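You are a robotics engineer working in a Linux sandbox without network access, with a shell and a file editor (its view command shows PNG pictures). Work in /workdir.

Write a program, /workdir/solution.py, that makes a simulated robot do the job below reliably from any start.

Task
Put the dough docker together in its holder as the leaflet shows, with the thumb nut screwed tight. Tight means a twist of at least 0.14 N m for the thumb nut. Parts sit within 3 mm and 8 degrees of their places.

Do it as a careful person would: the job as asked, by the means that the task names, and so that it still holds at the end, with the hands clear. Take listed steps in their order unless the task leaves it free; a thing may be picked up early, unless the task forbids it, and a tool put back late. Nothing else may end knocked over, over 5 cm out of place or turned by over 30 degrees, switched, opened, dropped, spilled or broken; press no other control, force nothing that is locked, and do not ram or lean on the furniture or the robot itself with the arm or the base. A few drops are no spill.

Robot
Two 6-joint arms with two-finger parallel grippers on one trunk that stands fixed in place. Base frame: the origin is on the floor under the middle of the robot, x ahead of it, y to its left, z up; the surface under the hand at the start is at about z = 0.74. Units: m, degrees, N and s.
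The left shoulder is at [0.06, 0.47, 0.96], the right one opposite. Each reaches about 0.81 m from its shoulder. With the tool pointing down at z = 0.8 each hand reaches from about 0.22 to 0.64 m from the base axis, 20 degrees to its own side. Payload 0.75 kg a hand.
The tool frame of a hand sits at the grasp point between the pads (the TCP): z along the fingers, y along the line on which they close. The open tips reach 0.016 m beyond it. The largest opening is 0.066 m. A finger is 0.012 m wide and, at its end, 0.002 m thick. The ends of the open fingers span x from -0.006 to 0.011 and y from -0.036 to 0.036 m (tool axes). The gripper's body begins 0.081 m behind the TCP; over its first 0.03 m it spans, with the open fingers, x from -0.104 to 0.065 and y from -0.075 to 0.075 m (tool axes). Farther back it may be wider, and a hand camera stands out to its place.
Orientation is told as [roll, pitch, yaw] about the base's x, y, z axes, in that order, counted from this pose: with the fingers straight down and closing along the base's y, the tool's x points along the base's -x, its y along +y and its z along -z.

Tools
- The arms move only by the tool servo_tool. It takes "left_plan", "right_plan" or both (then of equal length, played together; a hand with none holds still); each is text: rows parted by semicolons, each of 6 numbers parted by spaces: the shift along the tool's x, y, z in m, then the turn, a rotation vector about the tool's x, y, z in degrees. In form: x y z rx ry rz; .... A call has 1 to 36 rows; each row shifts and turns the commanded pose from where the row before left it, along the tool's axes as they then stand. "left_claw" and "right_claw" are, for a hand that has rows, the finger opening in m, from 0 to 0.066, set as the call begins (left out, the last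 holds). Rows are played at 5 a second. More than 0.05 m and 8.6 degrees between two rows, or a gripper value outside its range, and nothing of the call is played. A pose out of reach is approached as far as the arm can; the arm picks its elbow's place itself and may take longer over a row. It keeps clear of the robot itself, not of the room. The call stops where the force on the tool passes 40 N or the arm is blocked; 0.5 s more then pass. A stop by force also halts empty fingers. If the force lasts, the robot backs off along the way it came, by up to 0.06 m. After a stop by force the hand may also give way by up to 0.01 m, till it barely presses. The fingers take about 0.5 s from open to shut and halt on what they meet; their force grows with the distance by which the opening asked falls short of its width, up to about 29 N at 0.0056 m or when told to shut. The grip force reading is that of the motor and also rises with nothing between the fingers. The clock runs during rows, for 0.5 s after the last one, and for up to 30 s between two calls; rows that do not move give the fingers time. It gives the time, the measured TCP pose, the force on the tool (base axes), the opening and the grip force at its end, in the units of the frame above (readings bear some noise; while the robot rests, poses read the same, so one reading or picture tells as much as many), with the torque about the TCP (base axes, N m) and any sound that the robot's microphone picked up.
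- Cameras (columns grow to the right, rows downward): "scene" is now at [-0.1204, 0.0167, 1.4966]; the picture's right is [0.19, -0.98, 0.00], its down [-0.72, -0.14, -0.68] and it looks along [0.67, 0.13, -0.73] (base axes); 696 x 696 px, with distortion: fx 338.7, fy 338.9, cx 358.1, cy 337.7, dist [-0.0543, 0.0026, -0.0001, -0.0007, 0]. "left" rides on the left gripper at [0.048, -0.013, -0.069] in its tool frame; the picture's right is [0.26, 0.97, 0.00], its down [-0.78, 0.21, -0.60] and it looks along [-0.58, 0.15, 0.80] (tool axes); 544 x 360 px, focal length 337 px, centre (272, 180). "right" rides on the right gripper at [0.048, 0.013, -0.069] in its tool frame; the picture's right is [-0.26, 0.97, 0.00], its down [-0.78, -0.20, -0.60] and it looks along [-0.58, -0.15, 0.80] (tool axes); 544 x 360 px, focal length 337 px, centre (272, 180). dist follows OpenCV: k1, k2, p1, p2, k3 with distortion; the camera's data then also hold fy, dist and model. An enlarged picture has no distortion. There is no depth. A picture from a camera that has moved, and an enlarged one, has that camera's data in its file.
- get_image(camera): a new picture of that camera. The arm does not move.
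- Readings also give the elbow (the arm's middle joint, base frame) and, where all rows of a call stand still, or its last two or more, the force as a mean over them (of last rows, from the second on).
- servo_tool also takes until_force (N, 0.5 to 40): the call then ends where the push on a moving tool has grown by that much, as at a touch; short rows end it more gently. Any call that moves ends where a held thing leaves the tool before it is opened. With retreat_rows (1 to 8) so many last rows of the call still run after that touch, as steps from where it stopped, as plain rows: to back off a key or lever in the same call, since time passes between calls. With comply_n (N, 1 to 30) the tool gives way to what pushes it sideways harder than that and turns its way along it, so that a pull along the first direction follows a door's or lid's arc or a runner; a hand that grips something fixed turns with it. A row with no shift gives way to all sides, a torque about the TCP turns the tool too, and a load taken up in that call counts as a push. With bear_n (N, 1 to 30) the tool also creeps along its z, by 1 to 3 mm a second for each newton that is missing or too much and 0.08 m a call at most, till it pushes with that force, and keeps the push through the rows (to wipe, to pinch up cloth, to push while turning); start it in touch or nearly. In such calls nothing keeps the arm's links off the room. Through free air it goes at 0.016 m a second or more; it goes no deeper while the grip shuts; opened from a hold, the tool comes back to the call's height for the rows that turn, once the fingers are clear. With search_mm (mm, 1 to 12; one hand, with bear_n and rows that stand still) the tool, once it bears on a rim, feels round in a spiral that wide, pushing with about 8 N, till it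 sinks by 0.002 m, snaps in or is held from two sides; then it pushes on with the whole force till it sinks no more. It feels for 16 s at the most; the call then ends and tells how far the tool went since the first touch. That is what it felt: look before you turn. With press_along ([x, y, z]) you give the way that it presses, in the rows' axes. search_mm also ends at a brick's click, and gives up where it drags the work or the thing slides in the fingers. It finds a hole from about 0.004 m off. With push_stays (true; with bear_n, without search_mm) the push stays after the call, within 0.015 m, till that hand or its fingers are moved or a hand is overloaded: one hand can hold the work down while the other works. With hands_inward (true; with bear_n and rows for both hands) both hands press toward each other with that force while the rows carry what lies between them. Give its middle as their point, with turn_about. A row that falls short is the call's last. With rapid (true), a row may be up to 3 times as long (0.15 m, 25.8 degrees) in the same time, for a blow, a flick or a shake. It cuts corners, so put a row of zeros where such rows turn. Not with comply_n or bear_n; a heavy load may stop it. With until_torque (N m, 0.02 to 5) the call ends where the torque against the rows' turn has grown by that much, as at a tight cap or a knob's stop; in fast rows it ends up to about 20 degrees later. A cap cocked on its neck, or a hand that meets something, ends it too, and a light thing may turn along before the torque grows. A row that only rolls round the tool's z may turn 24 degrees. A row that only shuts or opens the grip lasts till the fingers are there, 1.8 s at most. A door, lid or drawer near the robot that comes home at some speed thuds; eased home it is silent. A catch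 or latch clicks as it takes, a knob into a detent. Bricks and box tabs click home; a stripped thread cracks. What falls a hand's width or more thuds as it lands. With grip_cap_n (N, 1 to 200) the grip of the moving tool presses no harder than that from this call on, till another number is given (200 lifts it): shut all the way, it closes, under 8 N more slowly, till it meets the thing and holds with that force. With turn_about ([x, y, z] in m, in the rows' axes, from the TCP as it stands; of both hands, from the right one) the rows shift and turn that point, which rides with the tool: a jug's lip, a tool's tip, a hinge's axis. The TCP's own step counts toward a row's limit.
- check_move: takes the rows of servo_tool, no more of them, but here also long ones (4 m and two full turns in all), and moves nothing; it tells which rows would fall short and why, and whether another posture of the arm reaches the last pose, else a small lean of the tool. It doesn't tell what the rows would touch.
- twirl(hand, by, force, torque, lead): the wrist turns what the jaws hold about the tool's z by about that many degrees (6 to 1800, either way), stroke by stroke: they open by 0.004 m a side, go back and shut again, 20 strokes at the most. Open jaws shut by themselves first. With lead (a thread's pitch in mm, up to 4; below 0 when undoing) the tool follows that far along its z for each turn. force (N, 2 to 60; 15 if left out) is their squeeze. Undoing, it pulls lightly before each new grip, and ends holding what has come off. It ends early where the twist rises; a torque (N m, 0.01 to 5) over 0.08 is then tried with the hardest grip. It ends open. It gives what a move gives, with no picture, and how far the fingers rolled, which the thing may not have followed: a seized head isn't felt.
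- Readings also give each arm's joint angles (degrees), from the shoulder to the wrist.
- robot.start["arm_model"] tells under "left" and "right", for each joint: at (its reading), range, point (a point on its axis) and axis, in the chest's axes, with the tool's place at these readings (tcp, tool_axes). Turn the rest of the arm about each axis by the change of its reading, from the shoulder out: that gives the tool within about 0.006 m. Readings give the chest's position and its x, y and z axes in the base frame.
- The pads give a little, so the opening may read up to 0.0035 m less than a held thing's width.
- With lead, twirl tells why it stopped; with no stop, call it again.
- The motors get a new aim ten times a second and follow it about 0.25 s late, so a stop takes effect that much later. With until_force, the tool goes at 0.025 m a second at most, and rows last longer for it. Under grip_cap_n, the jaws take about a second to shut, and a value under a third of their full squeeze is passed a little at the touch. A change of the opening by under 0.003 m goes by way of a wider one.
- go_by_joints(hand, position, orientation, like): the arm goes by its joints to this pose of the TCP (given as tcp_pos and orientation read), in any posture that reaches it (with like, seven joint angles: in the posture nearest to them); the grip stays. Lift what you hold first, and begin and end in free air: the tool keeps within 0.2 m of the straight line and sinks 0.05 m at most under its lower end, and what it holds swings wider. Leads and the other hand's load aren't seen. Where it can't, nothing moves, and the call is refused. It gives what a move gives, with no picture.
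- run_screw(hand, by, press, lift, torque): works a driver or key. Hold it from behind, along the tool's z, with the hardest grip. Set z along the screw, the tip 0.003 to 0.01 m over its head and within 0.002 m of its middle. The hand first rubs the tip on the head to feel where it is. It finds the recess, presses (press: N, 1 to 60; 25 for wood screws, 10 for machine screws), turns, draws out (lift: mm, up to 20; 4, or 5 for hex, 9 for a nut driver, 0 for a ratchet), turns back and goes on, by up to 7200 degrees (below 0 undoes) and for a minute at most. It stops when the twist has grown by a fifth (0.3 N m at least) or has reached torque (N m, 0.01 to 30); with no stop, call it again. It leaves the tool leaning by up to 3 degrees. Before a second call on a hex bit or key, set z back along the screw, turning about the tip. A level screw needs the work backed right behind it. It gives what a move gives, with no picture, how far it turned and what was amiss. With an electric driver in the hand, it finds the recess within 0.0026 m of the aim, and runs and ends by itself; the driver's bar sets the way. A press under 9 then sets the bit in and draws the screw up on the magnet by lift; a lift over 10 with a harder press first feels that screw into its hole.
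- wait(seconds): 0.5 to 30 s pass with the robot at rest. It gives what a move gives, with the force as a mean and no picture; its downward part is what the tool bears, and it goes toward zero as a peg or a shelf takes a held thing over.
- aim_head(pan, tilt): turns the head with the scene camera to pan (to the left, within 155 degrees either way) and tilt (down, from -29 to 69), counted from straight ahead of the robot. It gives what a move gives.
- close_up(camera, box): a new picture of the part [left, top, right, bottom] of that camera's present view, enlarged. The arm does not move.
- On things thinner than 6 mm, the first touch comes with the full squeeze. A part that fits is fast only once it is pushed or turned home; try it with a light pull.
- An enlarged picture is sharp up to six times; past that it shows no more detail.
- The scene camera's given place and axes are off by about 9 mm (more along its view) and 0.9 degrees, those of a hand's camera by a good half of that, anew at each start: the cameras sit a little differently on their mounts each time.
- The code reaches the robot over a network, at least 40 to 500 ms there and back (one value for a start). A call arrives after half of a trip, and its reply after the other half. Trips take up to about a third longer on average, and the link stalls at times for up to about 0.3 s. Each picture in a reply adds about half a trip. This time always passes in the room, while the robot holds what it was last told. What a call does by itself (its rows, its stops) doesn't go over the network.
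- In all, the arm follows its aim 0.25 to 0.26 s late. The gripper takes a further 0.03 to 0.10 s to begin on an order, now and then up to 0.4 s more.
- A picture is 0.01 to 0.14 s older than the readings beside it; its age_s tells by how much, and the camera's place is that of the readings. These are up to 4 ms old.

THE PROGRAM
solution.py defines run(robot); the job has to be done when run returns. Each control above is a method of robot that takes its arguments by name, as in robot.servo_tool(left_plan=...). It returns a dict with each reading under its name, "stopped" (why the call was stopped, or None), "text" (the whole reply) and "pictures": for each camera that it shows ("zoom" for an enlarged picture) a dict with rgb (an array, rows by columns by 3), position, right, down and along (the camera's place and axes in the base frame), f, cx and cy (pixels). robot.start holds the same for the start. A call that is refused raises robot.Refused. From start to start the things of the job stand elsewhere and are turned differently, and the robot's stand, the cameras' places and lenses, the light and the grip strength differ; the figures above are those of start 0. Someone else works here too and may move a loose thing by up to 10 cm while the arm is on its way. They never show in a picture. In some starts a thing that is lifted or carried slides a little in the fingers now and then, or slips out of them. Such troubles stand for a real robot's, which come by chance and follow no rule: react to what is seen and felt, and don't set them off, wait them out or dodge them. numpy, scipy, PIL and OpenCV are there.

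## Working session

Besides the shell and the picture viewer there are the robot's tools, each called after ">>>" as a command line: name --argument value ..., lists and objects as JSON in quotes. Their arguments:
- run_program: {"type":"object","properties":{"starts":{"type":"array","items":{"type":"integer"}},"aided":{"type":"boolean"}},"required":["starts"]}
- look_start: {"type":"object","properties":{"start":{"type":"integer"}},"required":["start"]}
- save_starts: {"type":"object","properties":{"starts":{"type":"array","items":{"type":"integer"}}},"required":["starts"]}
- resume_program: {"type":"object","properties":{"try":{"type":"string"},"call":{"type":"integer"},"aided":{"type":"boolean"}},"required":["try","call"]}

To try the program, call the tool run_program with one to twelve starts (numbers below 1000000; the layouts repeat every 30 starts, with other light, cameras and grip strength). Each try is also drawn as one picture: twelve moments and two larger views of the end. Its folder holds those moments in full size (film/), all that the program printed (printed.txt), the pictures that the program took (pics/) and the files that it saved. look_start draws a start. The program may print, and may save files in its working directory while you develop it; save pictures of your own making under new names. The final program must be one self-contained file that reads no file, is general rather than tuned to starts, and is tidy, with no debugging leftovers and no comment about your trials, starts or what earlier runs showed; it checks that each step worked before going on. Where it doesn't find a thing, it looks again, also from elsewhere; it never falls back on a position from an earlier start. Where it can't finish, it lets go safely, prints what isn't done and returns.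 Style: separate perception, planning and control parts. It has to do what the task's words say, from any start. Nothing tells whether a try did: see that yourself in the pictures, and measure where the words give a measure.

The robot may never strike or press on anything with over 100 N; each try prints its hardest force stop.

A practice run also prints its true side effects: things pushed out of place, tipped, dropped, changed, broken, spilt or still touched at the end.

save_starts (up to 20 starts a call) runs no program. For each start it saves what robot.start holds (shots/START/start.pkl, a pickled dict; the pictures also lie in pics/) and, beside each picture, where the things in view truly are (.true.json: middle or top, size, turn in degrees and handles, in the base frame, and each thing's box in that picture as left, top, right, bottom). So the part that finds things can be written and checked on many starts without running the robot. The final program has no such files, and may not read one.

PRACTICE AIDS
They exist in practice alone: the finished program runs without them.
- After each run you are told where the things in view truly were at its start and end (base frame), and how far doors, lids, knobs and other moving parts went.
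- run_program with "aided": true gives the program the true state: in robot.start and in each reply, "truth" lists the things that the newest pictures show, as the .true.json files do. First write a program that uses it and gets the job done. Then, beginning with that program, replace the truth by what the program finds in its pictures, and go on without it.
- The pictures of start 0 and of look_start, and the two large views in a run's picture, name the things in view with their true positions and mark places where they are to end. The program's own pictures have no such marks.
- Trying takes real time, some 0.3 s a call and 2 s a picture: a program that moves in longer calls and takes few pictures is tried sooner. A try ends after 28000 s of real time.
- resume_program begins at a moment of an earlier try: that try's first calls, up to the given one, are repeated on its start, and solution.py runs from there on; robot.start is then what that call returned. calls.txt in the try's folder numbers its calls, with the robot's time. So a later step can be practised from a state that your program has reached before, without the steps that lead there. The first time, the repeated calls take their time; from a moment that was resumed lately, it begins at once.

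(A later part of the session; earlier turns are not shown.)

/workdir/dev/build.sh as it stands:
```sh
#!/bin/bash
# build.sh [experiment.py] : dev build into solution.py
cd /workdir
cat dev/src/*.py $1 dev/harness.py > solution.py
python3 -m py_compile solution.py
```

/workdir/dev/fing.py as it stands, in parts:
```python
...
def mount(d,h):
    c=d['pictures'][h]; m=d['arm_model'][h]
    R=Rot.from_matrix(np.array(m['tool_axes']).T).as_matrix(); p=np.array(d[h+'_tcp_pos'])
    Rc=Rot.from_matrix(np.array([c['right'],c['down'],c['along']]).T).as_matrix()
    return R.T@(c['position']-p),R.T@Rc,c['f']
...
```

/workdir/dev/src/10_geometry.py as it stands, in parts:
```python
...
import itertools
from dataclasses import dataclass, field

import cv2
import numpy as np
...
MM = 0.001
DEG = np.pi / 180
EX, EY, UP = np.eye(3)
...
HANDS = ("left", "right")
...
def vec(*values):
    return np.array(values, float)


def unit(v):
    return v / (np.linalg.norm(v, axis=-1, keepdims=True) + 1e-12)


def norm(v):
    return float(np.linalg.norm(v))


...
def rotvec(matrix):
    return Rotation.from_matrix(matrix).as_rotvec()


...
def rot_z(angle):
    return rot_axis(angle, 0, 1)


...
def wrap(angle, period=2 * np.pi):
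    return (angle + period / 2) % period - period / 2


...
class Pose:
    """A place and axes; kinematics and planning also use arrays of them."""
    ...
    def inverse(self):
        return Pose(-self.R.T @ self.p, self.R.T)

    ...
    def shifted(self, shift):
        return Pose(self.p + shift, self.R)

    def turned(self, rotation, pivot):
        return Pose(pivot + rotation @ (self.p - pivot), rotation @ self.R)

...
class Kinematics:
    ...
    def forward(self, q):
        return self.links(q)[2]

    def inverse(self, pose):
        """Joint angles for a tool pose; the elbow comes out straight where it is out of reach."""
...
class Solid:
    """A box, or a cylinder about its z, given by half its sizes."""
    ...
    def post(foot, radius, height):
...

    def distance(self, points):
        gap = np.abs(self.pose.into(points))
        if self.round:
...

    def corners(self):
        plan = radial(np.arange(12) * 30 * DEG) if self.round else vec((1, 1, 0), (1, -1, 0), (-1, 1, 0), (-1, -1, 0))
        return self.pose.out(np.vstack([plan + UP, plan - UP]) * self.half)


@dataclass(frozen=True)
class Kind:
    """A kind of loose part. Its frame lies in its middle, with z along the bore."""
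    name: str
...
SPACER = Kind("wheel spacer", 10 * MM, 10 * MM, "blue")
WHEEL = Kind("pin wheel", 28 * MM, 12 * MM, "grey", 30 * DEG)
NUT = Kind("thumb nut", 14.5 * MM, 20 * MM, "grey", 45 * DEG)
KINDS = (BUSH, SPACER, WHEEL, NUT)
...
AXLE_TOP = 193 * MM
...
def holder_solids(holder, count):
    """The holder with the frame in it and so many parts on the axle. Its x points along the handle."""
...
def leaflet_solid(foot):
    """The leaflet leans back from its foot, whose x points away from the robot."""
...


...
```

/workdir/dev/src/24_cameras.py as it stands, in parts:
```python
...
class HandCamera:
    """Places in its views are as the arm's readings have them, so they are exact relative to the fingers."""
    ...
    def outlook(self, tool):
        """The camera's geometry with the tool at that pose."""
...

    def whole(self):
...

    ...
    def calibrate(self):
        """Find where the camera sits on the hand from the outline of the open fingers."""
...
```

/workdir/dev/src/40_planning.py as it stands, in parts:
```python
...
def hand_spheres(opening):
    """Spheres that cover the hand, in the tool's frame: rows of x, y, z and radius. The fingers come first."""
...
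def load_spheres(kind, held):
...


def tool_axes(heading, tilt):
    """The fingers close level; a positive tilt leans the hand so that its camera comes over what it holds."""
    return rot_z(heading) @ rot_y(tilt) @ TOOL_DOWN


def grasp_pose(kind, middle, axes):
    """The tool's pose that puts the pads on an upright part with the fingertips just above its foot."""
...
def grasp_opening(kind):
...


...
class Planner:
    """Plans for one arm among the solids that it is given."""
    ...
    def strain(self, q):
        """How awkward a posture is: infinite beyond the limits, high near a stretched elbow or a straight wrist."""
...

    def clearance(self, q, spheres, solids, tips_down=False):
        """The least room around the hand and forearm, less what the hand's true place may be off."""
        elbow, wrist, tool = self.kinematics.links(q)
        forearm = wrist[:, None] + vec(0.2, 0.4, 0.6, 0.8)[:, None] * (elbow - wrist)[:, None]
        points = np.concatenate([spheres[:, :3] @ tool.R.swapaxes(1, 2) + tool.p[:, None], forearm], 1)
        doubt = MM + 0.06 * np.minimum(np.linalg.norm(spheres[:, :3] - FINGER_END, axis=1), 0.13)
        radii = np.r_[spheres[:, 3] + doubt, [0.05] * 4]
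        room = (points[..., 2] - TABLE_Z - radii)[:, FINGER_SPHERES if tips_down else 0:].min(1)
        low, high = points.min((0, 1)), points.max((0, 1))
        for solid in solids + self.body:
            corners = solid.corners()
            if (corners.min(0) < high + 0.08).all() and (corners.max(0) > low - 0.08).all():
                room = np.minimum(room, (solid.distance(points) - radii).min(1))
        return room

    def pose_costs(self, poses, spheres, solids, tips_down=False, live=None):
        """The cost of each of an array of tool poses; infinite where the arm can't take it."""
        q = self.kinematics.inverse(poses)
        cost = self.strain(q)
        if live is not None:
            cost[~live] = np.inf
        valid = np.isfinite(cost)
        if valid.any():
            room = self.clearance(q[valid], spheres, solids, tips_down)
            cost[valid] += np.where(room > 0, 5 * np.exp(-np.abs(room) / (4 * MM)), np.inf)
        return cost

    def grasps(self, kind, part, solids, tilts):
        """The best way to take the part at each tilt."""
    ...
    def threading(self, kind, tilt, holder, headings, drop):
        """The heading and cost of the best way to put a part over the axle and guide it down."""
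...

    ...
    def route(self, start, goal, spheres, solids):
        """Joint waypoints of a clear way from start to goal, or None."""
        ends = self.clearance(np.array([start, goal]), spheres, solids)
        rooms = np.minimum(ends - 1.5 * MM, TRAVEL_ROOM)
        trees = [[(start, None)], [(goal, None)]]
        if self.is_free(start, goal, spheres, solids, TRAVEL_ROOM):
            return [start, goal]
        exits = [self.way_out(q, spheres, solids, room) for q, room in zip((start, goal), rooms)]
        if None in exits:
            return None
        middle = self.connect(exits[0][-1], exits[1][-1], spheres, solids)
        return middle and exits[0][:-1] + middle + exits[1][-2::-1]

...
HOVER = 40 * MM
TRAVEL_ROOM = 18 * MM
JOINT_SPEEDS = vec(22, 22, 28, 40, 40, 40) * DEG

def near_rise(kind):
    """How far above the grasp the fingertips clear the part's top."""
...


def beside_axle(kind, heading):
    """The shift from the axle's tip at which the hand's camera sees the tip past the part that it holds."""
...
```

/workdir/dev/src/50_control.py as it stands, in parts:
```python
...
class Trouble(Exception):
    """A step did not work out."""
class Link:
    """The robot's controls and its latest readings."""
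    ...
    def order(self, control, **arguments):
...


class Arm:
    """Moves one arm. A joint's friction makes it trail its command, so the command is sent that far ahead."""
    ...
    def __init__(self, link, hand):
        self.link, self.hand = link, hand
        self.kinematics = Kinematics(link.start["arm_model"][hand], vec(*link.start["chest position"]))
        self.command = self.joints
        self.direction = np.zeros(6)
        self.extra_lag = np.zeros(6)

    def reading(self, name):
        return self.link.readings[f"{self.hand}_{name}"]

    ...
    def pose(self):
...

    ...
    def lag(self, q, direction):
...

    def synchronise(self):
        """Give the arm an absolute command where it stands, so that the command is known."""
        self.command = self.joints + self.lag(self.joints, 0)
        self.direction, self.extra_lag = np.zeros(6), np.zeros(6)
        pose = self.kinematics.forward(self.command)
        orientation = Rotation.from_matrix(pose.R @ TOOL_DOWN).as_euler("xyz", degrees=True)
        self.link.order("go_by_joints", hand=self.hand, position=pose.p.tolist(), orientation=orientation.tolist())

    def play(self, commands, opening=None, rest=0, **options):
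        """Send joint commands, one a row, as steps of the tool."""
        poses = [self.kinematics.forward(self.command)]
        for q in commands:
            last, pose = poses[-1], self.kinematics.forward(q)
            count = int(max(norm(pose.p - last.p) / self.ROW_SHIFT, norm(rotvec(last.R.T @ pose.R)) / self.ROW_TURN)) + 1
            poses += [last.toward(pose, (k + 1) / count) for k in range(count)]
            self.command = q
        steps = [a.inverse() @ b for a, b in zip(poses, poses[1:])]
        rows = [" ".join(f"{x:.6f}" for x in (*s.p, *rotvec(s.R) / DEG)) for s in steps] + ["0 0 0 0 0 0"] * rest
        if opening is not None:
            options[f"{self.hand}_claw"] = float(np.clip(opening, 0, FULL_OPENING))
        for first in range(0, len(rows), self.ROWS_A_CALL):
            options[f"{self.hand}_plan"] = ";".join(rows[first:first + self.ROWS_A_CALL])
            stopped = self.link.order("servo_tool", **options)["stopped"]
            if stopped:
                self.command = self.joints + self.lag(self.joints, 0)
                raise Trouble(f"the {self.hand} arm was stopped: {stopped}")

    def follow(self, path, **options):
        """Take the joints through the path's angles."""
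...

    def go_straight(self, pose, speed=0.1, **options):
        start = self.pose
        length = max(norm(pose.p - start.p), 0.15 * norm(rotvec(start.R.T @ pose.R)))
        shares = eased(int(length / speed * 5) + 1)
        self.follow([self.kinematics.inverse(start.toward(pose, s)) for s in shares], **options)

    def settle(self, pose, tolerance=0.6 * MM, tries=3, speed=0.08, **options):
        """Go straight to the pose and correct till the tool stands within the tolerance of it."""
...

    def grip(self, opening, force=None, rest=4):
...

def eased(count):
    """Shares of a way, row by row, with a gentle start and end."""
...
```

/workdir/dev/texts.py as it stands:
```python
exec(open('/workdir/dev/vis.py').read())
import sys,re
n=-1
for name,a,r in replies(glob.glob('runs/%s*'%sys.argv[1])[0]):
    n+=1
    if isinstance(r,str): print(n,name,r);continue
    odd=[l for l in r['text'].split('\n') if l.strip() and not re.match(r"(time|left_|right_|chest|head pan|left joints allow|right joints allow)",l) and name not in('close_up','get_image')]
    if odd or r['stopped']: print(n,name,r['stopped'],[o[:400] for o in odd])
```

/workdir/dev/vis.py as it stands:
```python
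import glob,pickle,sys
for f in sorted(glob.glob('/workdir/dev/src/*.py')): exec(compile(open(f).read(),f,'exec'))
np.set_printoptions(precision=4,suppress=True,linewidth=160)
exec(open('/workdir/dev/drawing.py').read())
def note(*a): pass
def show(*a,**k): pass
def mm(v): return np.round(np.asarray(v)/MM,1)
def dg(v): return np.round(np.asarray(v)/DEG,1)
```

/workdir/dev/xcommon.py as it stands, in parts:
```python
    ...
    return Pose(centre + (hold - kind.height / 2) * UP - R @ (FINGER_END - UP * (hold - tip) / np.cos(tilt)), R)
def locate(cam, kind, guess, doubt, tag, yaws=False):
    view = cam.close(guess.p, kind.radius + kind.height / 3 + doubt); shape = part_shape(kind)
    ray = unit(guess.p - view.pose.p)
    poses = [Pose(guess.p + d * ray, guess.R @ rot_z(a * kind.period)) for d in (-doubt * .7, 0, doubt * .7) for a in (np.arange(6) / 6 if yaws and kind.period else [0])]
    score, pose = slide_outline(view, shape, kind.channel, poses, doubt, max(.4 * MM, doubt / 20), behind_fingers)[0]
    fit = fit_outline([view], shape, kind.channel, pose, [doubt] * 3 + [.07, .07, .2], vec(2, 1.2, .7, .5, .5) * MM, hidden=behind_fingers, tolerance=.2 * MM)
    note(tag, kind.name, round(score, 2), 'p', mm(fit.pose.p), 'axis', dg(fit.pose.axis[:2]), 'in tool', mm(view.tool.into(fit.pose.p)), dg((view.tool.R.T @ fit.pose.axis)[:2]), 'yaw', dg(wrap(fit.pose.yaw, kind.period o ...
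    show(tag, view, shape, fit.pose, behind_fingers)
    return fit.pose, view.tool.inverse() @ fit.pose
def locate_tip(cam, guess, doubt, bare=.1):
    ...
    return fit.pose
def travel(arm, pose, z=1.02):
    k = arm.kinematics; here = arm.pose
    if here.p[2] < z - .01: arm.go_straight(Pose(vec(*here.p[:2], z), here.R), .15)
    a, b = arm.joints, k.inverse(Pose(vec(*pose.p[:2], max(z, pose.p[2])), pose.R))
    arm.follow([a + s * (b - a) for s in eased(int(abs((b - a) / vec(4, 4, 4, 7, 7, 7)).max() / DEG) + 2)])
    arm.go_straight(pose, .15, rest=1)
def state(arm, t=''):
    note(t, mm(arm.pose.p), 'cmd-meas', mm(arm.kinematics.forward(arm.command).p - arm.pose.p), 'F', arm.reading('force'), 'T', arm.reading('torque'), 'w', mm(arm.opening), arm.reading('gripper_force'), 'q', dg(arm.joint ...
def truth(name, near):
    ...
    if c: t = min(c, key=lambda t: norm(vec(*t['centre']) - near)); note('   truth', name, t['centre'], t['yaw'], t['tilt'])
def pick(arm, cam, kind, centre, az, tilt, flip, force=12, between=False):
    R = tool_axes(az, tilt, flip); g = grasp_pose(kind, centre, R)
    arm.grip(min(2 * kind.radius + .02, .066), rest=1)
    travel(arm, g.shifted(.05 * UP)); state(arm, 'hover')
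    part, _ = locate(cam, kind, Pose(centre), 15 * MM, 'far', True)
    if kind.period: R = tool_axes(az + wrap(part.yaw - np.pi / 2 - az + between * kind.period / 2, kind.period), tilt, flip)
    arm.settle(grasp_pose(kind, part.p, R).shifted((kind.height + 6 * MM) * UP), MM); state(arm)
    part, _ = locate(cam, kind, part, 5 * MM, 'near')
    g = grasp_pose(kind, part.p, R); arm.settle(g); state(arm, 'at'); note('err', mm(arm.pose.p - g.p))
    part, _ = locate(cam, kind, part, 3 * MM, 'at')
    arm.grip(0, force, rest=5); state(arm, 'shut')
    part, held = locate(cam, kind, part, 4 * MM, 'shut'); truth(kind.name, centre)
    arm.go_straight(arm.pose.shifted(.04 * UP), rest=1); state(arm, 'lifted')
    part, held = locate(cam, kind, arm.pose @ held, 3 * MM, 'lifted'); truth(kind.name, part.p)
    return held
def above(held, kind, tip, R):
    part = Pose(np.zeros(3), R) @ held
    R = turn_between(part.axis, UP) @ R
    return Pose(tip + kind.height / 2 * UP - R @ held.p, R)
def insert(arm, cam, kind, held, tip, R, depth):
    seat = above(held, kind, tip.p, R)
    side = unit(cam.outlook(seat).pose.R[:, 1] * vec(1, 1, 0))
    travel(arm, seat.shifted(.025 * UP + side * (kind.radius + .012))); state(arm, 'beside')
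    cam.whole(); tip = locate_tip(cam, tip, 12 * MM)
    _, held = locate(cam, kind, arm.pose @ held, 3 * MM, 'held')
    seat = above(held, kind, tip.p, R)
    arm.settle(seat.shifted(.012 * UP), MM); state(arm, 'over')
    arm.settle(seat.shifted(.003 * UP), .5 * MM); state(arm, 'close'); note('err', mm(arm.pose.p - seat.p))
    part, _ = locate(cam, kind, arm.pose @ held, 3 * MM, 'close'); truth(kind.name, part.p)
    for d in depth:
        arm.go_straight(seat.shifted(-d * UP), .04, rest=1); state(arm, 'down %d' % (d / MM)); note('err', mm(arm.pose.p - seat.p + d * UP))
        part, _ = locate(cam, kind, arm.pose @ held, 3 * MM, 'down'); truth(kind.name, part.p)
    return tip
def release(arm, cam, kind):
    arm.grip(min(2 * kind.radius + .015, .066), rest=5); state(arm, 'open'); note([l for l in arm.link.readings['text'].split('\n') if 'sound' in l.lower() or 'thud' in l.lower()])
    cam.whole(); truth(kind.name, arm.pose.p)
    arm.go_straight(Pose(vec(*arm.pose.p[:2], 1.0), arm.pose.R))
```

```bash
cd /workdir
python3 - <<'E'
p='dev/src/40_planning.py';s=open(p).read()
a=s.index('        low, high = points.min');b=s.index('    def pose_costs')
s=s[:a]+'''        flat = points.reshape(-1, 3)
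        columns = np.ascontiguousarray(flat.T, np.float32)
        reach = np.tile(radii + AMPLE_ROOM, len(q)).astype(np.float32)
        room = np.minimum(room, AMPLE_ROOM)
        for solid in solids + self.body:
            low, high = solid.bounds
            near = np.flatnonzero((columns[2] - reach < high[2]) & (columns[0] - reach < high[0]) & (columns[0] + reach > low[0]))
            near = near[(columns[1, near] - reach[near] < high[1]) & (columns[1, near] + reach[near] > low[1])]
            np.minimum.at(room, near // len(radii), solid.distance(flat[near]) - radii[near % len(radii)])
        return room

'''+s[b:]
s=s.replace("TRAVEL_ROOM = 18 * MM","TRAVEL_ROOM = 18 * MM\nAMPLE_ROOM = 26 * MM")
s=s.replace("        trees = [[(start, None)], [(goal, None)]]\n","")
s=s.replace("5 * np.exp(-np.abs(room) / (4 * MM))","5 * np.exp(-np.abs(room) / (4 * MM))")
open(p,'w').write(s)
p='dev/src/10_geometry.py';s=open(p).read()
s=s.replace('''np.vstack([plan + UP, plan - UP]) * self.half)
''','''np.vstack([plan + UP, plan - UP]) * self.half)

    @cached_property
    def bounds(self):
        return self.corners().min(0).astype(np.float32), self.corners().max(0).astype(np.float32)
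''').replace("from dataclasses import dataclass, field\n","from dataclasses import dataclass, field\nfrom functools import cached_property\n")
open(p,'w').write(s)
p='dev/src/50_control.py';s=open(p).read()
s=s.replace('''            stopped = self.link.order("servo_tool", **options)["stopped"]
            if stopped:
                self.command = self.joints + self.lag(self.joints, 0)
                raise Trouble(f"the {self.hand} arm was stopped: {stopped}")
''','''            reply = self.link.order("servo_tool", **options)
            if reply["stopped"] or "out of reach" in reply["text"]:
                note("STOP", reply["stopped"], reply["text"][-300:].replace("\\n", "|"))  #DEV
                self.command, self.command_known = self.joints + self.lag(self.joints, self.direction), False
                raise Trouble(f"the {self.hand} arm fell short: {reply['stopped'] or 'out of reach'}")
''').replace('''        self.extra_lag = np.zeros(6)

    def reading''','''        self.extra_lag = np.zeros(6)
        self.command_known = False

    def reading''').replace('''position=pose.p.tolist(), orientation=orientation.tolist())
''','''position=pose.p.tolist(), orientation=orientation.tolist())
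        self.command_known = True
''').replace('''    def go_straight''','''    def go_through(self, waypoints, **options):
        """Travel along straight lines between joint waypoints, about as fast as the rows allow."""
        fine = np.vstack([np.linspace(a, b, 20) for a, b in zip(waypoints, waypoints[1:])])
        poses = self.kinematics.forward(fine)
        turns = Rotation.from_matrix(poses.R[:-1].swapaxes(1, 2) @ poses.R[1:]).magnitude()
        rows = np.max([np.linalg.norm(np.diff(poses.p, axis=0), axis=1) / 0.036, turns / (7.2 * DEG),
                       np.abs(np.diff(fine, axis=0)).max(1) / (9 * DEG)], 0)
        times = np.r_[0, np.cumsum(rows + 1e-9)]
        ramp = vec(0.15, 0.4, 0.7)
        speeds = np.r_[ramp, np.ones(max(int(times[-1] - 2 * ramp.sum()) + 1, 0)), ramp[::-1]]
        stops = np.cumsum(speeds) / speeds.sum() * times[-1]
        self.follow(np.array([np.interp(stops, times, joint) for joint in fine.T]).T, **options)

    def go_straight''')
open(p,'w').write(s)
p='dev/xcommon.py';s=open(p).read()
a=s.index('def tool_axes');b=s.index('def locate(')
s=s[:a]+s[b:]
a=s.index('def travel');b=s.index('def state')
s=s[:a]+'''W = {}
def setup(robot):
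    link = Link(robot); T = robot.start['truth']; F = [t for t in T if t['name'] == 'docker frame'][0]['centre']
    W['holder'] = H = Pose(vec(F[0], F[1] + .096, .74), rot_z(-90 * DEG)); W['count'] = 0
    W['parts'] = [(k, Pose(vec(*t['centre']), rot_z(t['yaw'] * DEG))) for t in T for k in KINDS if k.name == t['name']]
    W['fixed'] = [leaflet_solid(Pose(H.p + [.205, 0, 0]))] + [Solid.post(H.p + [dx, .385, 0], .026, .035) for dx in (-.045, .05)]
    for h in HANDS:
        arm = Arm(link, h); arm.synchronise(); arm.planner = Planner(h, arm.kinematics); arm.cam = HandCamera(link, arm); W[h] = arm
        note(h, arm.cam.calibrate(), mm(arm.cam.mount.p - arm.cam.given_mount.p))
    for h in HANDS: park(W[h])
def park(arm):
    side = 1 if arm.hand == 'left' else -1
    q = vec(25 * side, 5, 95, 0, 75, 0) * DEG
    arm.go_through(arm.planner.route(arm.joints, q, hand_spheres(arm.opening), solids()))
def solids(): return holder_solids(W['holder'], W['count']) + W['fixed'] + [Solid.post(vec(*q.p[:2], .74), j.radius, j.height) for j, q in W['parts']]
def travel(arm, pose, load=None, **k):
    if not arm.command_known: arm.synchronise()
    sp = hand_spheres(max(arm.opening, k.get('opening', 0)))
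    if load: sp = np.vstack([sp, load_spheres(*load)])
    way = arm.planner.route(arm.joints, arm.kinematics.inverse(pose), sp, solids()); note('route', way and len(way))
    arm.go_through(way, rest=1, **k)
'''+s[b:]
a=s.index('def pick');b=s.index('def above')
s=s[:a]+'''def pick(arm, kind, near, tilt, force=12, between=False):
    cam = arm.cam; item = min(W['parts'], key=lambda x: norm(x[1].p[:2] - near)); W['parts'] = [x for x in W['parts'] if x is not item]; centre = item[1].p
    G = arm.planner.grasps(kind, item[1], solids(), [tilt])[0]; note(G); az = G.heading
    R = tool_axes(az, tilt); g = grasp_pose(kind, centre, R)
    travel(arm, g.shifted(near_rise(kind) * UP + G.back), opening=grasp_opening(kind)); state(arm, 'hover')
    part, _ = locate(cam, kind, Pose(centre), 15 * MM, 'far', True)
    if kind.period: R = tool_axes(az + wrap(part.yaw - np.pi / 2 - az + between * kind.period / 2, kind.period), tilt)
    arm.settle(grasp_pose(kind, part.p, R).shifted(near_rise(kind) * UP), MM); state(arm)
    part, _ = locate(cam, kind, part, 5 * MM, 'near')
    g = grasp_pose(kind, part.p, R); arm.settle(g); state(arm, 'at'); note('err', mm(arm.pose.p - g.p))
    part, _ = locate(cam, kind, part, 3 * MM, 'at')
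    arm.grip(0, force, rest=5); state(arm, 'shut')
    part, held = locate(cam, kind, part, 4 * MM, 'shut'); truth(kind.name, centre)
    arm.go_straight(g.shifted(near_rise(kind) * UP)); arm.go_straight(g.shifted(near_rise(kind) * UP + G.back), rest=1); state(arm, 'lifted')
    part, held = locate(cam, kind, arm.pose @ held, 3 * MM, 'lifted'); truth(kind.name, part.p)
    return held
'''+s[b:]
s=s.replace('''def insert(arm, cam, kind, held, tip, R, depth):
    seat = above(held, kind, tip.p, R)
    side = unit(cam.outlook(seat).pose.R[:, 1] * vec(1, 1, 0))
    travel(arm, seat.shifted(.025 * UP + side * (kind.radius + .012))); state(arm, 'beside')''','''def insert(arm, kind, held, tilt, depth):
    cam = arm.cam; tip = Pose(W['holder'].p + AXLE_TOP * UP)
    heading, cost = arm.planner.threading(kind, tilt, W['holder'], Planner.HEADINGS, max(depth)); R = tool_axes(heading, tilt); note('heading', dg(heading), cost)
    seat = above(held, kind, tip.p, R)
    travel(arm, seat.shifted(beside_axle(kind, heading)), (kind, held)); state(arm, 'beside')''')
s=s.replace("def release(arm, cam, kind):\n","def release(arm, kind):\n    cam = arm.cam\n").replace("arm.go_straight(Pose(vec(*arm.pose.p[:2], 1.0), arm.pose.R))","arm.go_straight(Pose(vec(*arm.pose.p[:2], .99), arm.pose.R))")
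open(p,'w').write(s)
E
cat > dev/x1.py <<'E'
def run(robot):
    setup(robot); L = W['left']
    for kind, c, tilt, depth, between in [(SPACER, (.327, .273), 20, (8, 20), 0), (WHEEL, (.369, .412), 20, (8, 20, 55), 0), (WHEEL, (.509, .425), 20, (8, 20, 55), 1)]:
        held = pick(L, kind, vec(*c), tilt * DEG, between=between)
        insert(L, kind, held, tilt * DEG, vec(*depth) * MM)
        release(L, kind)
E
dev/build.sh "dev/xcommon.py dev/x1.py"; timeout 40 python3 dev/t6.py | head -4
```

```text
0 [0.4  0.17] B(relay 0.0r30) W2.0l25 S0.1l20 W0.1l20 S0.1l20 W0.2l20 S7.9l35 W0.1l20 S0.3l25 W0.2l20 S0.3l25 W0.4l25 B3.7l30 N(relay 0.1l-25) 1.2
1 [0.4  0.07] B0.6r30 W0.2l15 W0.3l20 S1.4r35 W(relay 5.7l-45) S1.7r30 W0.1l20 S0.6r30 W0.1l20 S0.6r30 W0.1l20 B0.6r30 N6.2r35 1.6
2 [0.45 0.17] B(relay 0.0r30) W0.1l20 S[NONE [132.  73.]] W0.1l20 S0.3l15 W0.1l20 S0.7l25 W0.2l20 S0.1l20 W0.1l20 S(relay 0.2r35) W0.1l20 B(relay 1.1r-40) N[NONE [61. 62.]] 1.1
3 [0.45 0.02] B0.4r25 W0.1l20 S0.1l20 W0.1l20 S0.1l20 W0.1l20 S0.3r25 W0.1l20 S0.3r25 W[NONE [57. 81.]] S0.4r25 W0.1l20 B1.0r30 N1.8r30 1.2
```

>>> run_program --starts '[0]' --aided true

```text
start 0: the program ran to its end; ended at 130 s after 107 calls; force stops 0; side effects: none; picture: runs/011_start0/film.png
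truly, at the start (base frame, m): end bush middle [0.599, -0.159, 0.745], turned 2.0 degrees; pin wheel middle [0.222, 0.221, 0.746], turned -2.0 degrees; wheel spacer middle [0.269, 0.471, 0.745], turned 8.0 degrees; pin wheel middle [0.369, 0.412, 0.746], turned 83.0 degrees; wheel spacer middle [0.327, 0.273, 0.745], turned -48.0 degrees; pin wheel middle [0.453, 0.236, 0.746], turned 40.0 degrees; wheel spacer middle [0.38, -0.11, 0.745], turned 77.0 degrees; pin wheel middle [0.509, 0.425, 0.746], turned -175.0 degrees; wheel spacer middle [0.267, 0.095, 0.745], turned -99.0 degrees; pin wheel middle [0.542, 0.229, 0.746], turned 96.0 degrees; wheel spacer middle [0.513, 0.055, 0.745], turned 0.0 degrees; pin wheel middle [0.233, 0.309, 0.746], turned -74.0 degrees; end bush middle [0.255, -0.132, 0.745], turned -15.0 degrees; thumb nut middle [0.319, -0.024, 0.75], turned -105.0 degrees; docker frame middle [0.4, 0.074, 0.842], turned -90.0 degrees; flower batter mould middle [0.375, -0.29, 0.759], turned -110.0 degrees
truly, at the end (base frame, m): end bush middle [0.599, -0.159, 0.745], turned 2.0 degrees; pin wheel middle [0.222, 0.221, 0.746], turned -2.0 degrees; wheel spacer middle [0.269, 0.471, 0.745], turned 8.0 degrees; pin wheel middle [0.399, 0.169, 0.794], turned -23.0 degrees; pin wheel middle [0.453, 0.236, 0.746], turned 40.0 degrees; wheel spacer middle [0.38, -0.11, 0.745], turned 77.0 degrees; pin wheel middle [0.398, 0.169, 0.806], turned -34.0 degrees; wheel spacer middle [0.267, 0.095, 0.745], turned -99.0 degrees; pin wheel middle [0.542, 0.229, 0.746], turned 96.0 degrees; wheel spacer middle [0.513, 0.055, 0.745], turned 0.0 degrees; pin wheel middle [0.233, 0.309, 0.746], turned -74.0 degrees; end bush middle [0.255, -0.132, 0.745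], turned -15.0 degrees; thumb nut middle [0.319, -0.024, 0.75], turned -105.0 degrees; docker frame middle [0.399, 0.074, 0.842], turned -89.0 degrees; rosette board middle [0.4, -0.58, 0.754], turned -90.0 degrees; rosette iron leaflet middle [0.669, -0.58, 0.873], turned -90.0 degrees
```

```bash
cd /workdir; cat runs/011_start0/trace.txt | cut -c1-200 | sed -n '5,78p'; python3 dev/texts.py 011; MAX=36 python3 dev/replay.py 011 0 200 --quiet
```

```text
[   7   15.2] hover [330.6 276.4 811. ] cmd-meas [ 1.2 -2.3 -0.1] F [-0.2, 0.4, 0.7] T [0.03, 0.11, -0.05] w 33.1 0.0 q [-27.6  33.9 101.9 -15.4  60.1 -33.2]
[   8   15.2] far wheel spacer 0.99 p [326.  273.2 753.6] axis [ 0.1 -1.7] in tool [-15.   -1.7  56.1] [19.8 -1.5] yaw -0.0 {'rim': 1.0, 'bore': 1.0, 'exit': 0.82}
[  11   18.6]  [332.7 275.6 779.4] cmd-meas [ 9.4 -6.1 14.4] F [0.3, 0.7, -2.0] T [0.01, 0.02, -0.01] w 33.1 0.1 q [-27.5  38.6 101.9 -16.4  55.4 -31.2]
[  12   18.6] near wheel spacer 0.98 p [326.8 273.  751.9] axis [ 0.6 -1.7] in tool [-3.4 -0.8 28.3] [19.4 -1.9] yaw 0.2 {'rim': 1.0, 'bore': 1.0, 'exit': 0.75}
[  15   21.6] at [333.2 276.5 764.9] cmd-meas [ 1.8 -3.5 10. ] F [3.0, -0.8, -0.9] T [-0.02, -0.05, 0.0] w 33.1 0.1 q [-27.4  41.1 101.5 -16.5  53.9 -31.1]
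[  15   21.6] err [0.  1.8 0.2]
[  16   21.6] at wheel spacer 0.97 p [326.9 272.8 751.3] axis [ 0.3 -1.5] in tool [ 1.6 -1.8 15.4] [19.9 -1. ] yaw -0.0 {'rim': 1.0, 'bore': 1.0, 'exit': 0.77}
[  17   24.3] shut [332.5 276.5 764.9] cmd-meas [ 2.5 -3.5 10. ] F [1.8, -1.3, -0.1] T [0.05, -0.04, -0.03] w 19.5 11.2 q [-27.5  41.  101.6 -16.5  54.  -31. ]
[  18   24.3] shut wheel spacer 0.95 p [326.  274.  752.3] axis [-0.1 -1.7] in tool [ 2.  -0.5 14.4] [20.3 -1.2] yaw -0.0 {'rim': 1.0, 'bore': 1.0, 'exit': 0.69}
[  18   24.3]    truth wheel spacer [0.326, 0.274, 0.746] -60.0 1
[  20   26.7] lifted [332.4 274.9 817.7] cmd-meas [ 8.2 -3.3 15.3] F [-0.3, 0.6, -3.5] T [-0.04, -0.11, 0.01] w 19.5 11.2 q [-27.6  33.4 101.  -15.4  61.6 -33.3]
[  21   26.7] lifted wheel spacer 0.98 p [325.7 272.5 805.5] axis [-0.5 -1.2] in tool [ 2.  -0.6 14.4] [20.4 -0.9] yaw -0.4 {'rim': 1.0, 'bore': 1.0, 'exit': 1.0}
[  21   26.7]    truth wheel spacer [0.325, 0.273, 0.799] -60.0 1
[  21   26.7] heading 160.0 0.03806753573381982
[  21   26.7] route 3
[  23   35.4] beside [372.2 180.  973.3] cmd-meas [-0.5 -2.1  3.1] F [-0.6, 0.8, 0.3] T [0.07, 0.04, 0.0] w 19.5 11.7 q [-47.7  15.   93.5  12.7  54.1 146.7]
[  25   35.4] tip 0.78 [399.1 172.3 933. ] [-0.6  1.8] {'face': 1.0, 'cone': 0.88, 'flanks': 0.93}
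[  26   35.4] held wheel spacer 0.9 p [379.4 176.4 960.4] axis [ 1.1 -0.4] in tool [ 1.8 -0.5 14.7] [21.3 -1. ] yaw -27.3 {'rim': 0.96, 'bore': 1.0, 'exit': 0.69}
[  28   38.2] over [393.  173.7 962.8] cmd-meas [ 1.5 -2.5  7.2] F [-2.0, 3.6, -0.8] T [-0.06, -0.08, 0.0] w 19.5 11.3 q [-46.4  18.5  91.4  13.7  51.5 147. ]
[  29   39.2] close [391.9 174.2 953.8] cmd-meas [0.7 0.2 2.4] F [0.3, -1.8, 1.4] T [0.07, 0.06, -0.01] w 19.5 11.4 q [-46.2  18.6  93.1  13.4  49.2 147. ]
[  29   39.2] err [-0.3  0.1  2.8]
[  30   39.2] close wheel spacer 0.85 p [399.4 170.8 941.2] axis [-1.1  0.7] in tool [ 1.9 -0.5 14.6] [20.4 -0.9] yaw -27.5 {'rim': 0.93, 'bore': 1.0, 'exit': 0.46}
[  30   39.2]    truth wheel spacer [0.399, 0.169, 0.937] 85.0 3
[  31   40.7] down 8 [394.2 174.3 942.4] cmd-meas [-2.  -1.6  2.2] F [-0.3, 0.2, 1.3] T [-0.06, -0.09, -0.05] w 19.5 10.6 q [-46.2  19.9  93.7  14.4  47.8 146.1]
[  31   40.7] err [ 2.   0.2 -0.6]
[  32   40.7] down wheel spacer 0.85 p [401.  171.1 930. ] axis [ 0.1 -1.3] in tool [ 1.7 -0.5 14.4] [21.9  0.1] yaw -27.2 {'rim': 0.85, 'bore': 0.78, 'exit': 0.69}
[  32   40.7]    truth wheel spacer [0.401, 0.169, 0.926] 86.0 5
[  33   41.9] down 20 [391.8 174.3 932.6] cmd-meas [-1.  -2.5  0.9] F [0.6, -0.1, 2.3] T [0.09, 0.06, 0.06] w 19.5 11.1 q [-46.4  20.4  95.   14.7  46.1 145.1]
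[  33   41.9] err [-0.4  0.2  1.6]
[  34   41.9] down wheel spacer 0.69 p [399.2 171.2 920.3] axis [-2.1 -1.6] in tool [ 2.  -0.7 14.2] [20.1  1.2] yaw -27.2 {'rim': 0.96, 'bore': 0.5, 'exit': 0.08}
[  34   41.9]    truth wheel spacer [0.399, 0.169, 0.916] 86.0 5
[  35   43.8] open [391.1 173.2 931.8] cmd-meas [-0.3 -1.4  1.7] F [0.1, -0.4, 1.8] T [0.14, 0.05, 0.0] w 34.3 0.1 q [-46.4  20.5  95.1  14.2  45.8 145.6]
[  35   43.8] ['heard: thud']
[  36   43.8]    truth wheel spacer [0.4, 0.169, 0.783] 79.0 0
[  37   45.3] Grasp(hand='left', heading=np.float64(4.590215932745087), tilt=np.float64(0.3490658503988659), back=array([0.  , 0.  , 0.04]), cost=np.float64(0.01372786513942351))
[  37   45.3] route 3
[  38   50.1] hover [368.  405.6 814.1] cmd-meas [ 0.7  1.  -0.1] F [0.7, -0.3, 2.2] T [0.09, 0.09, 0.03] w 65.5 0.1 q [-23.8  26.4 114.2  26.1  48.   54.1]
[  39   50.1] far pin wheel 0.8 p [368.3 412.3 754. ] axis [-0.1 -0.9] in tool [-13.6  -2.1  59.1] [18.6  0.4] yaw -4.1 {'rim': 0.83, 'bore': 1.0, 'pins': 0.6, 'exit': 0.54}
[  42   54.1]  [368.5 406.4 781.3] cmd-meas [ 7.3 -5.  12.5] F [-1.0, 0.8, -3.0] T [-0.07, -0.07, -0.03] w 65.5 0.0 q [-23.5  32.5 113.7  27.7  44.3  48.8]
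[  43   54.1] near pin wheel 0.66 p [368.2 412.  751.2] axis [-0.5  0.2] in tool [-4.3 -1.6 30.9] [19.8 -0.4] yaw -4.1 {'rim': 0.65, 'bore': 1.0, 'pins': 0.73, 'exit': 0.92}
[  46   57.5] at [368.2 405.3 762.5] cmd-meas [ 4.5 -2.1  1.8] F [-1.1, 0.3, 1.3] T [0.09, 0.07, 0.0] w 65.5 0.1 q [-23.5  35.5 113.9  29.1  41.   46.6]
[  46   57.5] err [ 0.4 -0.5 -0.5]
[  47   57.5] at pin wheel 0.7 p [368.4 411.9 750.4] axis [-0.6  0.5] in tool [ 2.9 -1.3 14.3] [19.7 -0.5] yaw -4.1 {'rim': 0.79, 'bore': 1.0, 'pins': 0.77, 'exit': 1.0}
[  48   61.2] shut [369.1 405.  762.8] cmd-meas [ 3.6 -1.8  1.5] F [-2.0, 0.6, 4.9] T [-0.01, 0.0, -0.03] w 33.5 10.6 q [-23.4  35.6 113.7  28.7  41.1  47.1]
[  49   61.2] shut pin wheel 0.56 p [370.5 412.8 750.2] axis [-0.7  0.4] in tool [ 3.9 -0.5 15. ] [19.4 -0.6] yaw -3.9 {'rim': 0.55, 'bore': 1.0, 'pins': 0.79, 'exit': 1.0}
[  49   61.2]    truth pin wheel [0.371, 0.412, 0.746] 84.0 0
[  51   64.3] lifted [366.8 405.5 820.6] cmd-meas [ 7.4 -3.7 11.1] F [-0.4, 0.2, -2.4] T [-0.08, -0.04, -0.03] w 33.1 11.3 q [-23.6  26.  113.1  24.4  50.7  53.5]
[  52   64.3] lifted pin wheel 0.54 p [368.3 413.4 806.4] axis [-0.7 -0.3] in tool [ 3.3 -0.3 16.4] [19.1 -0.9] yaw -4.2 {'rim': 0.48, 'bore': 0.84, 'pins': 0.89, 'exit': 1.0}
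[  52   64.3]    truth pin wheel [0.369, 0.413, 0.803] 83.0 1
[  52   64.3] heading 160.0 0.038025381227729055
[  52   64.3] route 3
[  53   69.0] beside [353.7 185.9 977.8] cmd-meas [ 2.4 -3.6  5.7] F [-2.3, 2.4, -0.5] T [0.13, 0.09, 0.0] w 33.1 11.3 q [-49.   12.2  95.9  12.4  55.6 145.4]
[  55   69.0] tip 0.78 [397.4 172.8 934.1] [0.3 1. ] {'face': 1.0, 'cone': 0.67, 'flanks': 1.0}
[  56   69.0] held pin wheel 0.66 p [362.4 181.8 964.4] axis [-0.1  0. ] in tool [ 3.6 -0.4 15.9] [19.1 -0.8] yaw 10.3 {'rim': 0.38, 'bore': 0.94, 'pins': 0.73, 'exit': 1.0}
[  57   71.0] over [388.3 175.  965.2] cmd-meas [ 4.4 -2.3  6.4] F [-2.4, 2.4, -1.3] T [0.09, 0.07, 0.02] w 33.1 11.0 q [-46.1  18.5  90.2  11.3  54.3 149.1]
[  60   73.8] close [388.1 174.3 956.9] cmd-meas [ 1.9 -3.6 21.9] F [0.7, -0.1, -1.9] T [0.06, 0.0, 0.01] w 33.1 11.4 q [-46.   19.1  91.1  11.2  52.9 148.2]
[  60   73.8] err [-1.  -0.9  3.1]
[  61   73.8] close pin wheel 0.68 p [396.7 170.2 944.6] axis [-0.4  0.3] in tool [ 4.2 -0.7 14.8] [18.5 -0.5] yaw 10.6 {'rim': 0.42, 'bore': 0.94, 'pins': 0.77, 'exit': 1.0}
[  61   73.8]    truth pin wheel [0.397, 0.168, 0.94] -22.0 3
[  62   75.4] down 8 [388.1 176.8 944.4] cmd-meas [1.7 0.2 1.7] F [-0.3, -0.2, 2.7] T [0.0, 0.02, -0.05] w 33.1 11.0 q [-45.9  19.7  93.   11.8  50.5 148.3]
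[  62   75.4] err [-1.   1.6 -1.4]
[  63   75.4] down pin wheel 0.64 p [397.  172.6 932.4] axis [-0.9  1.2] in tool [ 4.4 -0.5 14.6] [17.9 -1.6] yaw 10.0 {'rim': 0.44, 'bore': 0.84, 'pins': 0.67, 'exit': 0.46}
[  63   75.4]    truth pin wheel [0.397, 0.17, 0.927] -22.0 4
[  64   76.7] down 20 [388.8 175.5 931.9] cmd-meas [-0.  -1.8  2. ] F [0.1, 0.6, 1.4] T [0.13, 0.05, 0.01] w 33.1 11.4 q [-46.   21.   93.6  12.2  48.9 147.3]
[  64   76.7] err [-0.3  0.3 -1.9]
[  65   76.7] down pin wheel 0.54 p [398.  171.7 919.2] axis [-0.5  1.3] in tool [ 4.2 -0.4 15.4] [18.  -1.8] yaw 10.2 {'rim': 0.63, 'bore': 0.31, 'pins': 0.63, 'exit': 0.43}
[  65   76.7]    truth pin wheel [0.397, 0.169, 0.915] -22.0 4
[  66   78.7] down 55 [388.5 175.1 900.1] cmd-meas [ 1.9 -0.1  0.6] F [0.6, 0.1, 1.4] T [0.05, 0.1, 0.01] w 33.1 10.6 q [-46.1  23.7  96.7  13.8  43.1 145.1]
[  66   78.7] err [-0.6 -0.1  1.3]
[  67   78.7] down pin wheel 0.55 p [397.6 171.  887.8] axis [-1.3  2.2] in tool [ 4.4 -0.5 14.8] [17.2 -2.5] yaw 10.4 {'rim': 0.53, 'bore': 0.5, 'pins': 0.62, 'exit': 0.38}
[  67   78.7]    truth pin wheel [0.397, 0.169, 0.883] -22.0 4
[  68   80.6] open [388.1 174.7 899.3] cmd-meas [2.3 0.3 1.4] F [-0.4, -1.7, 1.5] T [0.12, 0.05, 0.0] w 65.9 0.1 q [-46.1  23.8  96.8  13.4  42.9 145.2]
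[  68   80.6] []
[  69   80.6]    truth pin wheel [0.399, 0.169, 0.794] -23.0 1
35 servo_tool None ['heard: thud']
```

View /tmp/a.png

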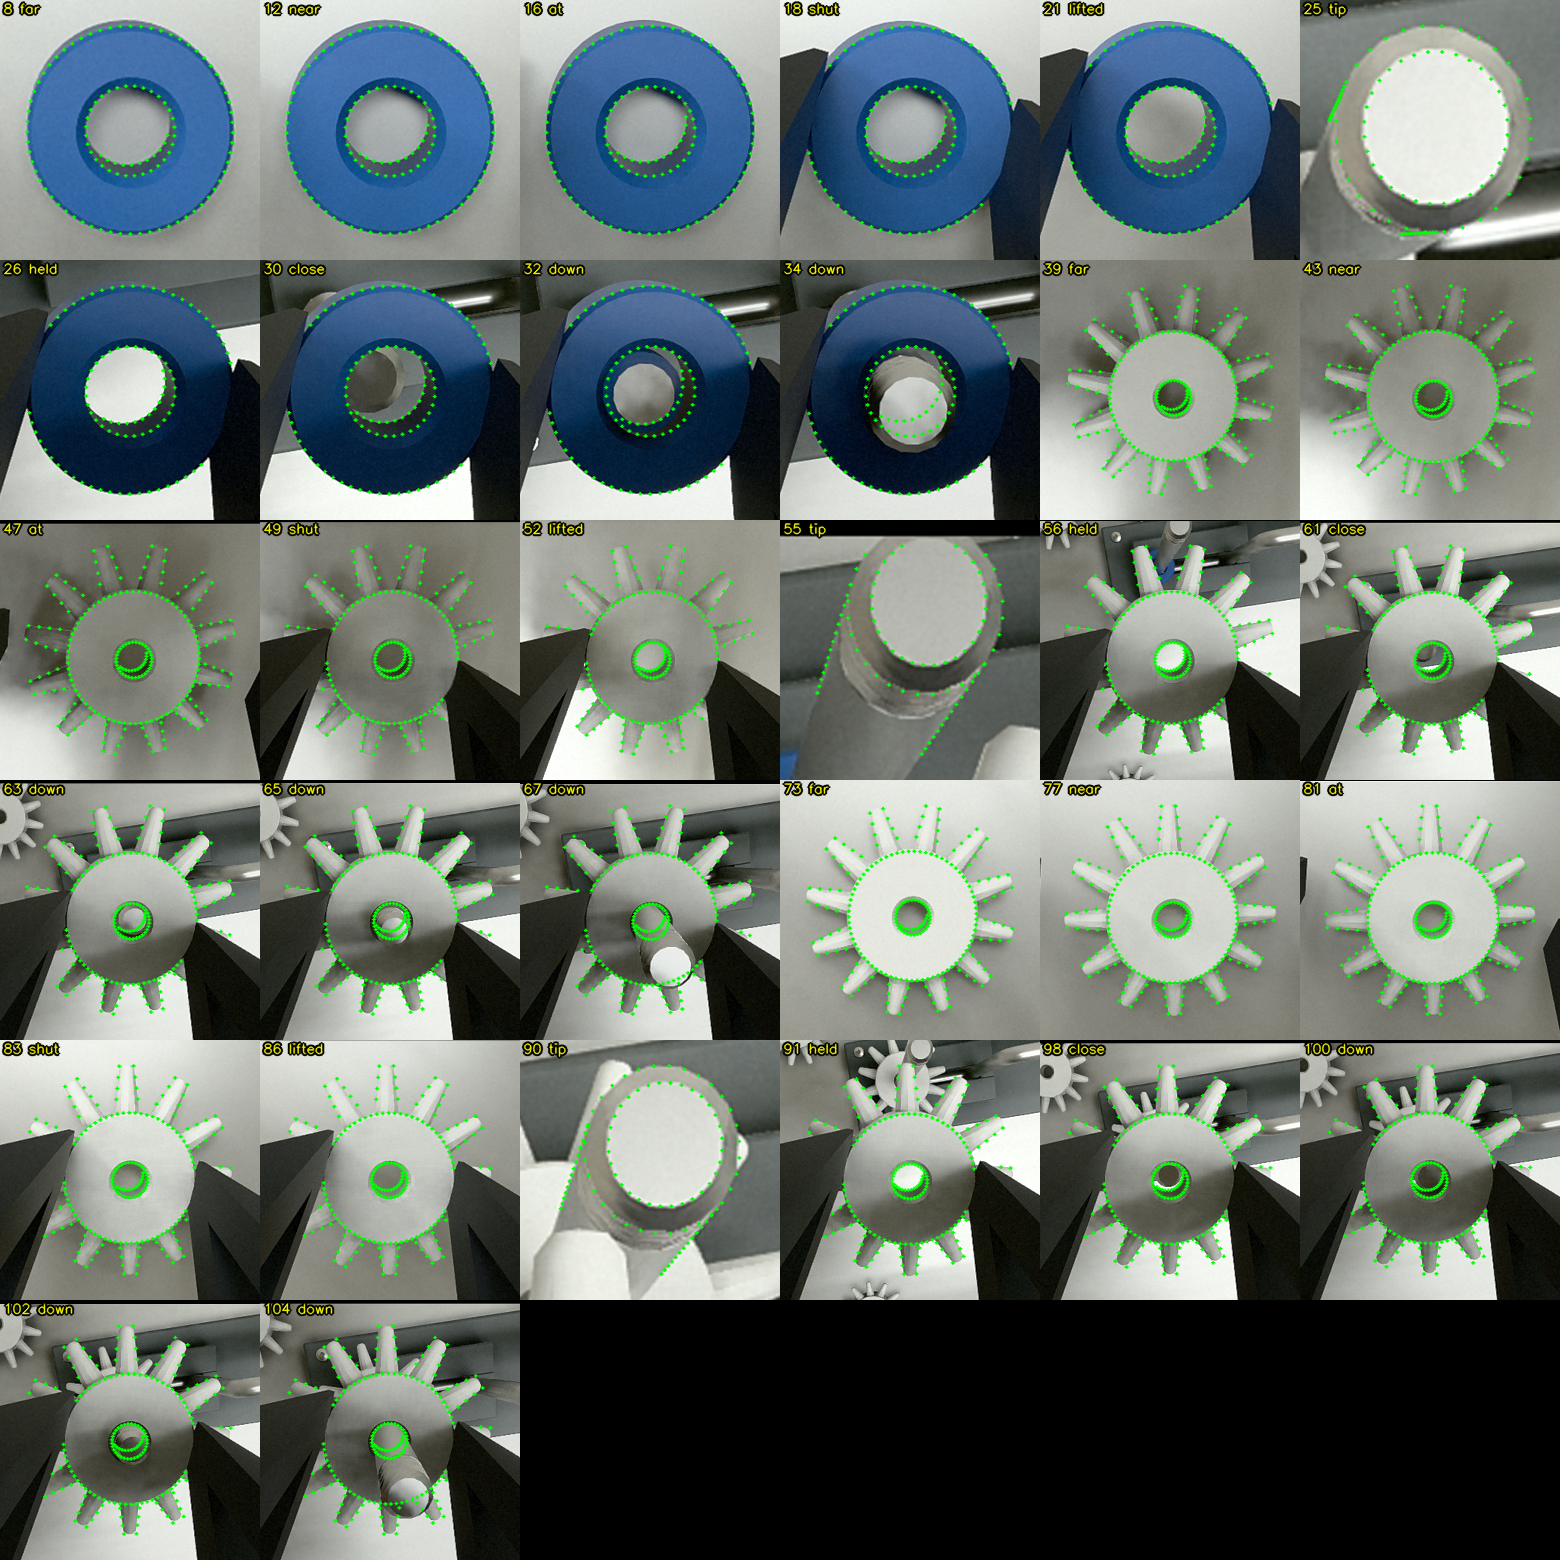

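```bash
cd /workdir
cat > dev/x3.py <<'E'
def spin(arm, centre, angle, sink, rows=None, **k):
    start = arm.pose; n = rows or int(abs(angle) / (6 * DEG)) + 1
    arm.follow([arm.kinematics.inverse(start.turned(rot_z(angle * s), centre).shifted(-sink * s * UP)) for s in eased(n)], rest=1, **k)
def run(robot):
    setup(robot); L = W['left']; cam = L.cam; tilt = 15 * DEG
    c = [p for k, p in W['parts'] if k is NUT][0].p[:2]
    held = pick(L, NUT, c, tilt, force=15)
    tip = Pose(W['holder'].p + AXLE_TOP * UP)
    q = L.kinematics.inverse(grasp_pose(NUT, tip.p + .01 * UP, tool_axes(Planner.HEADINGS, np.full(72, tilt)))); ok = np.isfinite(L.planner.strain(q)); note(dg(Planner.HEADINGS[ok]), dg(q[ok, 5]))
    heading = Planner.HEADINGS[ok][np.argmin(abs(q[ok, 5] + 60 * DEG))]; R = tool_axes(heading, tilt); note('heading', dg(heading))
    seat = above(held, NUT, tip.p, R)
    travel(L, seat.shifted(beside_axle(NUT, heading)), (NUT, held)); cam.whole(); tip = locate_tip(cam, tip, 12 * MM)
    _, held = locate(cam, NUT, L.pose @ held, 3 * MM, 'held'); seat = above(held, NUT, tip.p, R)
    L.settle(seat.shifted(.012 * UP), MM); L.settle(seat.shifted(.003 * UP), .5 * MM); note('err', mm(L.pose.p - seat.p))
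    for d in (2, 5, 8):
        L.go_straight(seat.shifted(-d * MM * UP), .03, rest=1); state(L, 'down %d' % d); note('err', mm(L.pose.p - seat.p))
        locate(cam, NUT, L.pose @ held, 3 * MM, 'down'); truth(NUT.name, tip.p)
    for stroke in range(30):
        centre = (L.pose @ held).p; before = L.pose
        spin(L, centre, -120 * DEG, 1.5 * MM); state(L, 'turned'); note('   by', dg(rotvec(L.pose.R @ before.R.T)), 'lag', dg(L.command - L.joints), L.link.readings.get('heard'))
        nut, held = locate(cam, NUT, L.pose @ held, 3 * MM, 'turned'); truth(NUT.name, tip.p)
        L.grip(.043, rest=3); centre = nut.p
        spin(L, centre, 120 * DEG, 0)
        nut, held = locate(cam, NUT, nut, 4 * MM, 'back'); truth(NUT.name, tip.p)
        g = grasp_pose(NUT, nut.p, R); L.settle(g, MM, 2); L.grip(0, 15, rest=4); held = L.pose.inverse() @ nut; state(L, 'regrip')
E
dev/build.sh "dev/xcommon.py dev/x3.py"
```

```text
(no output)
```

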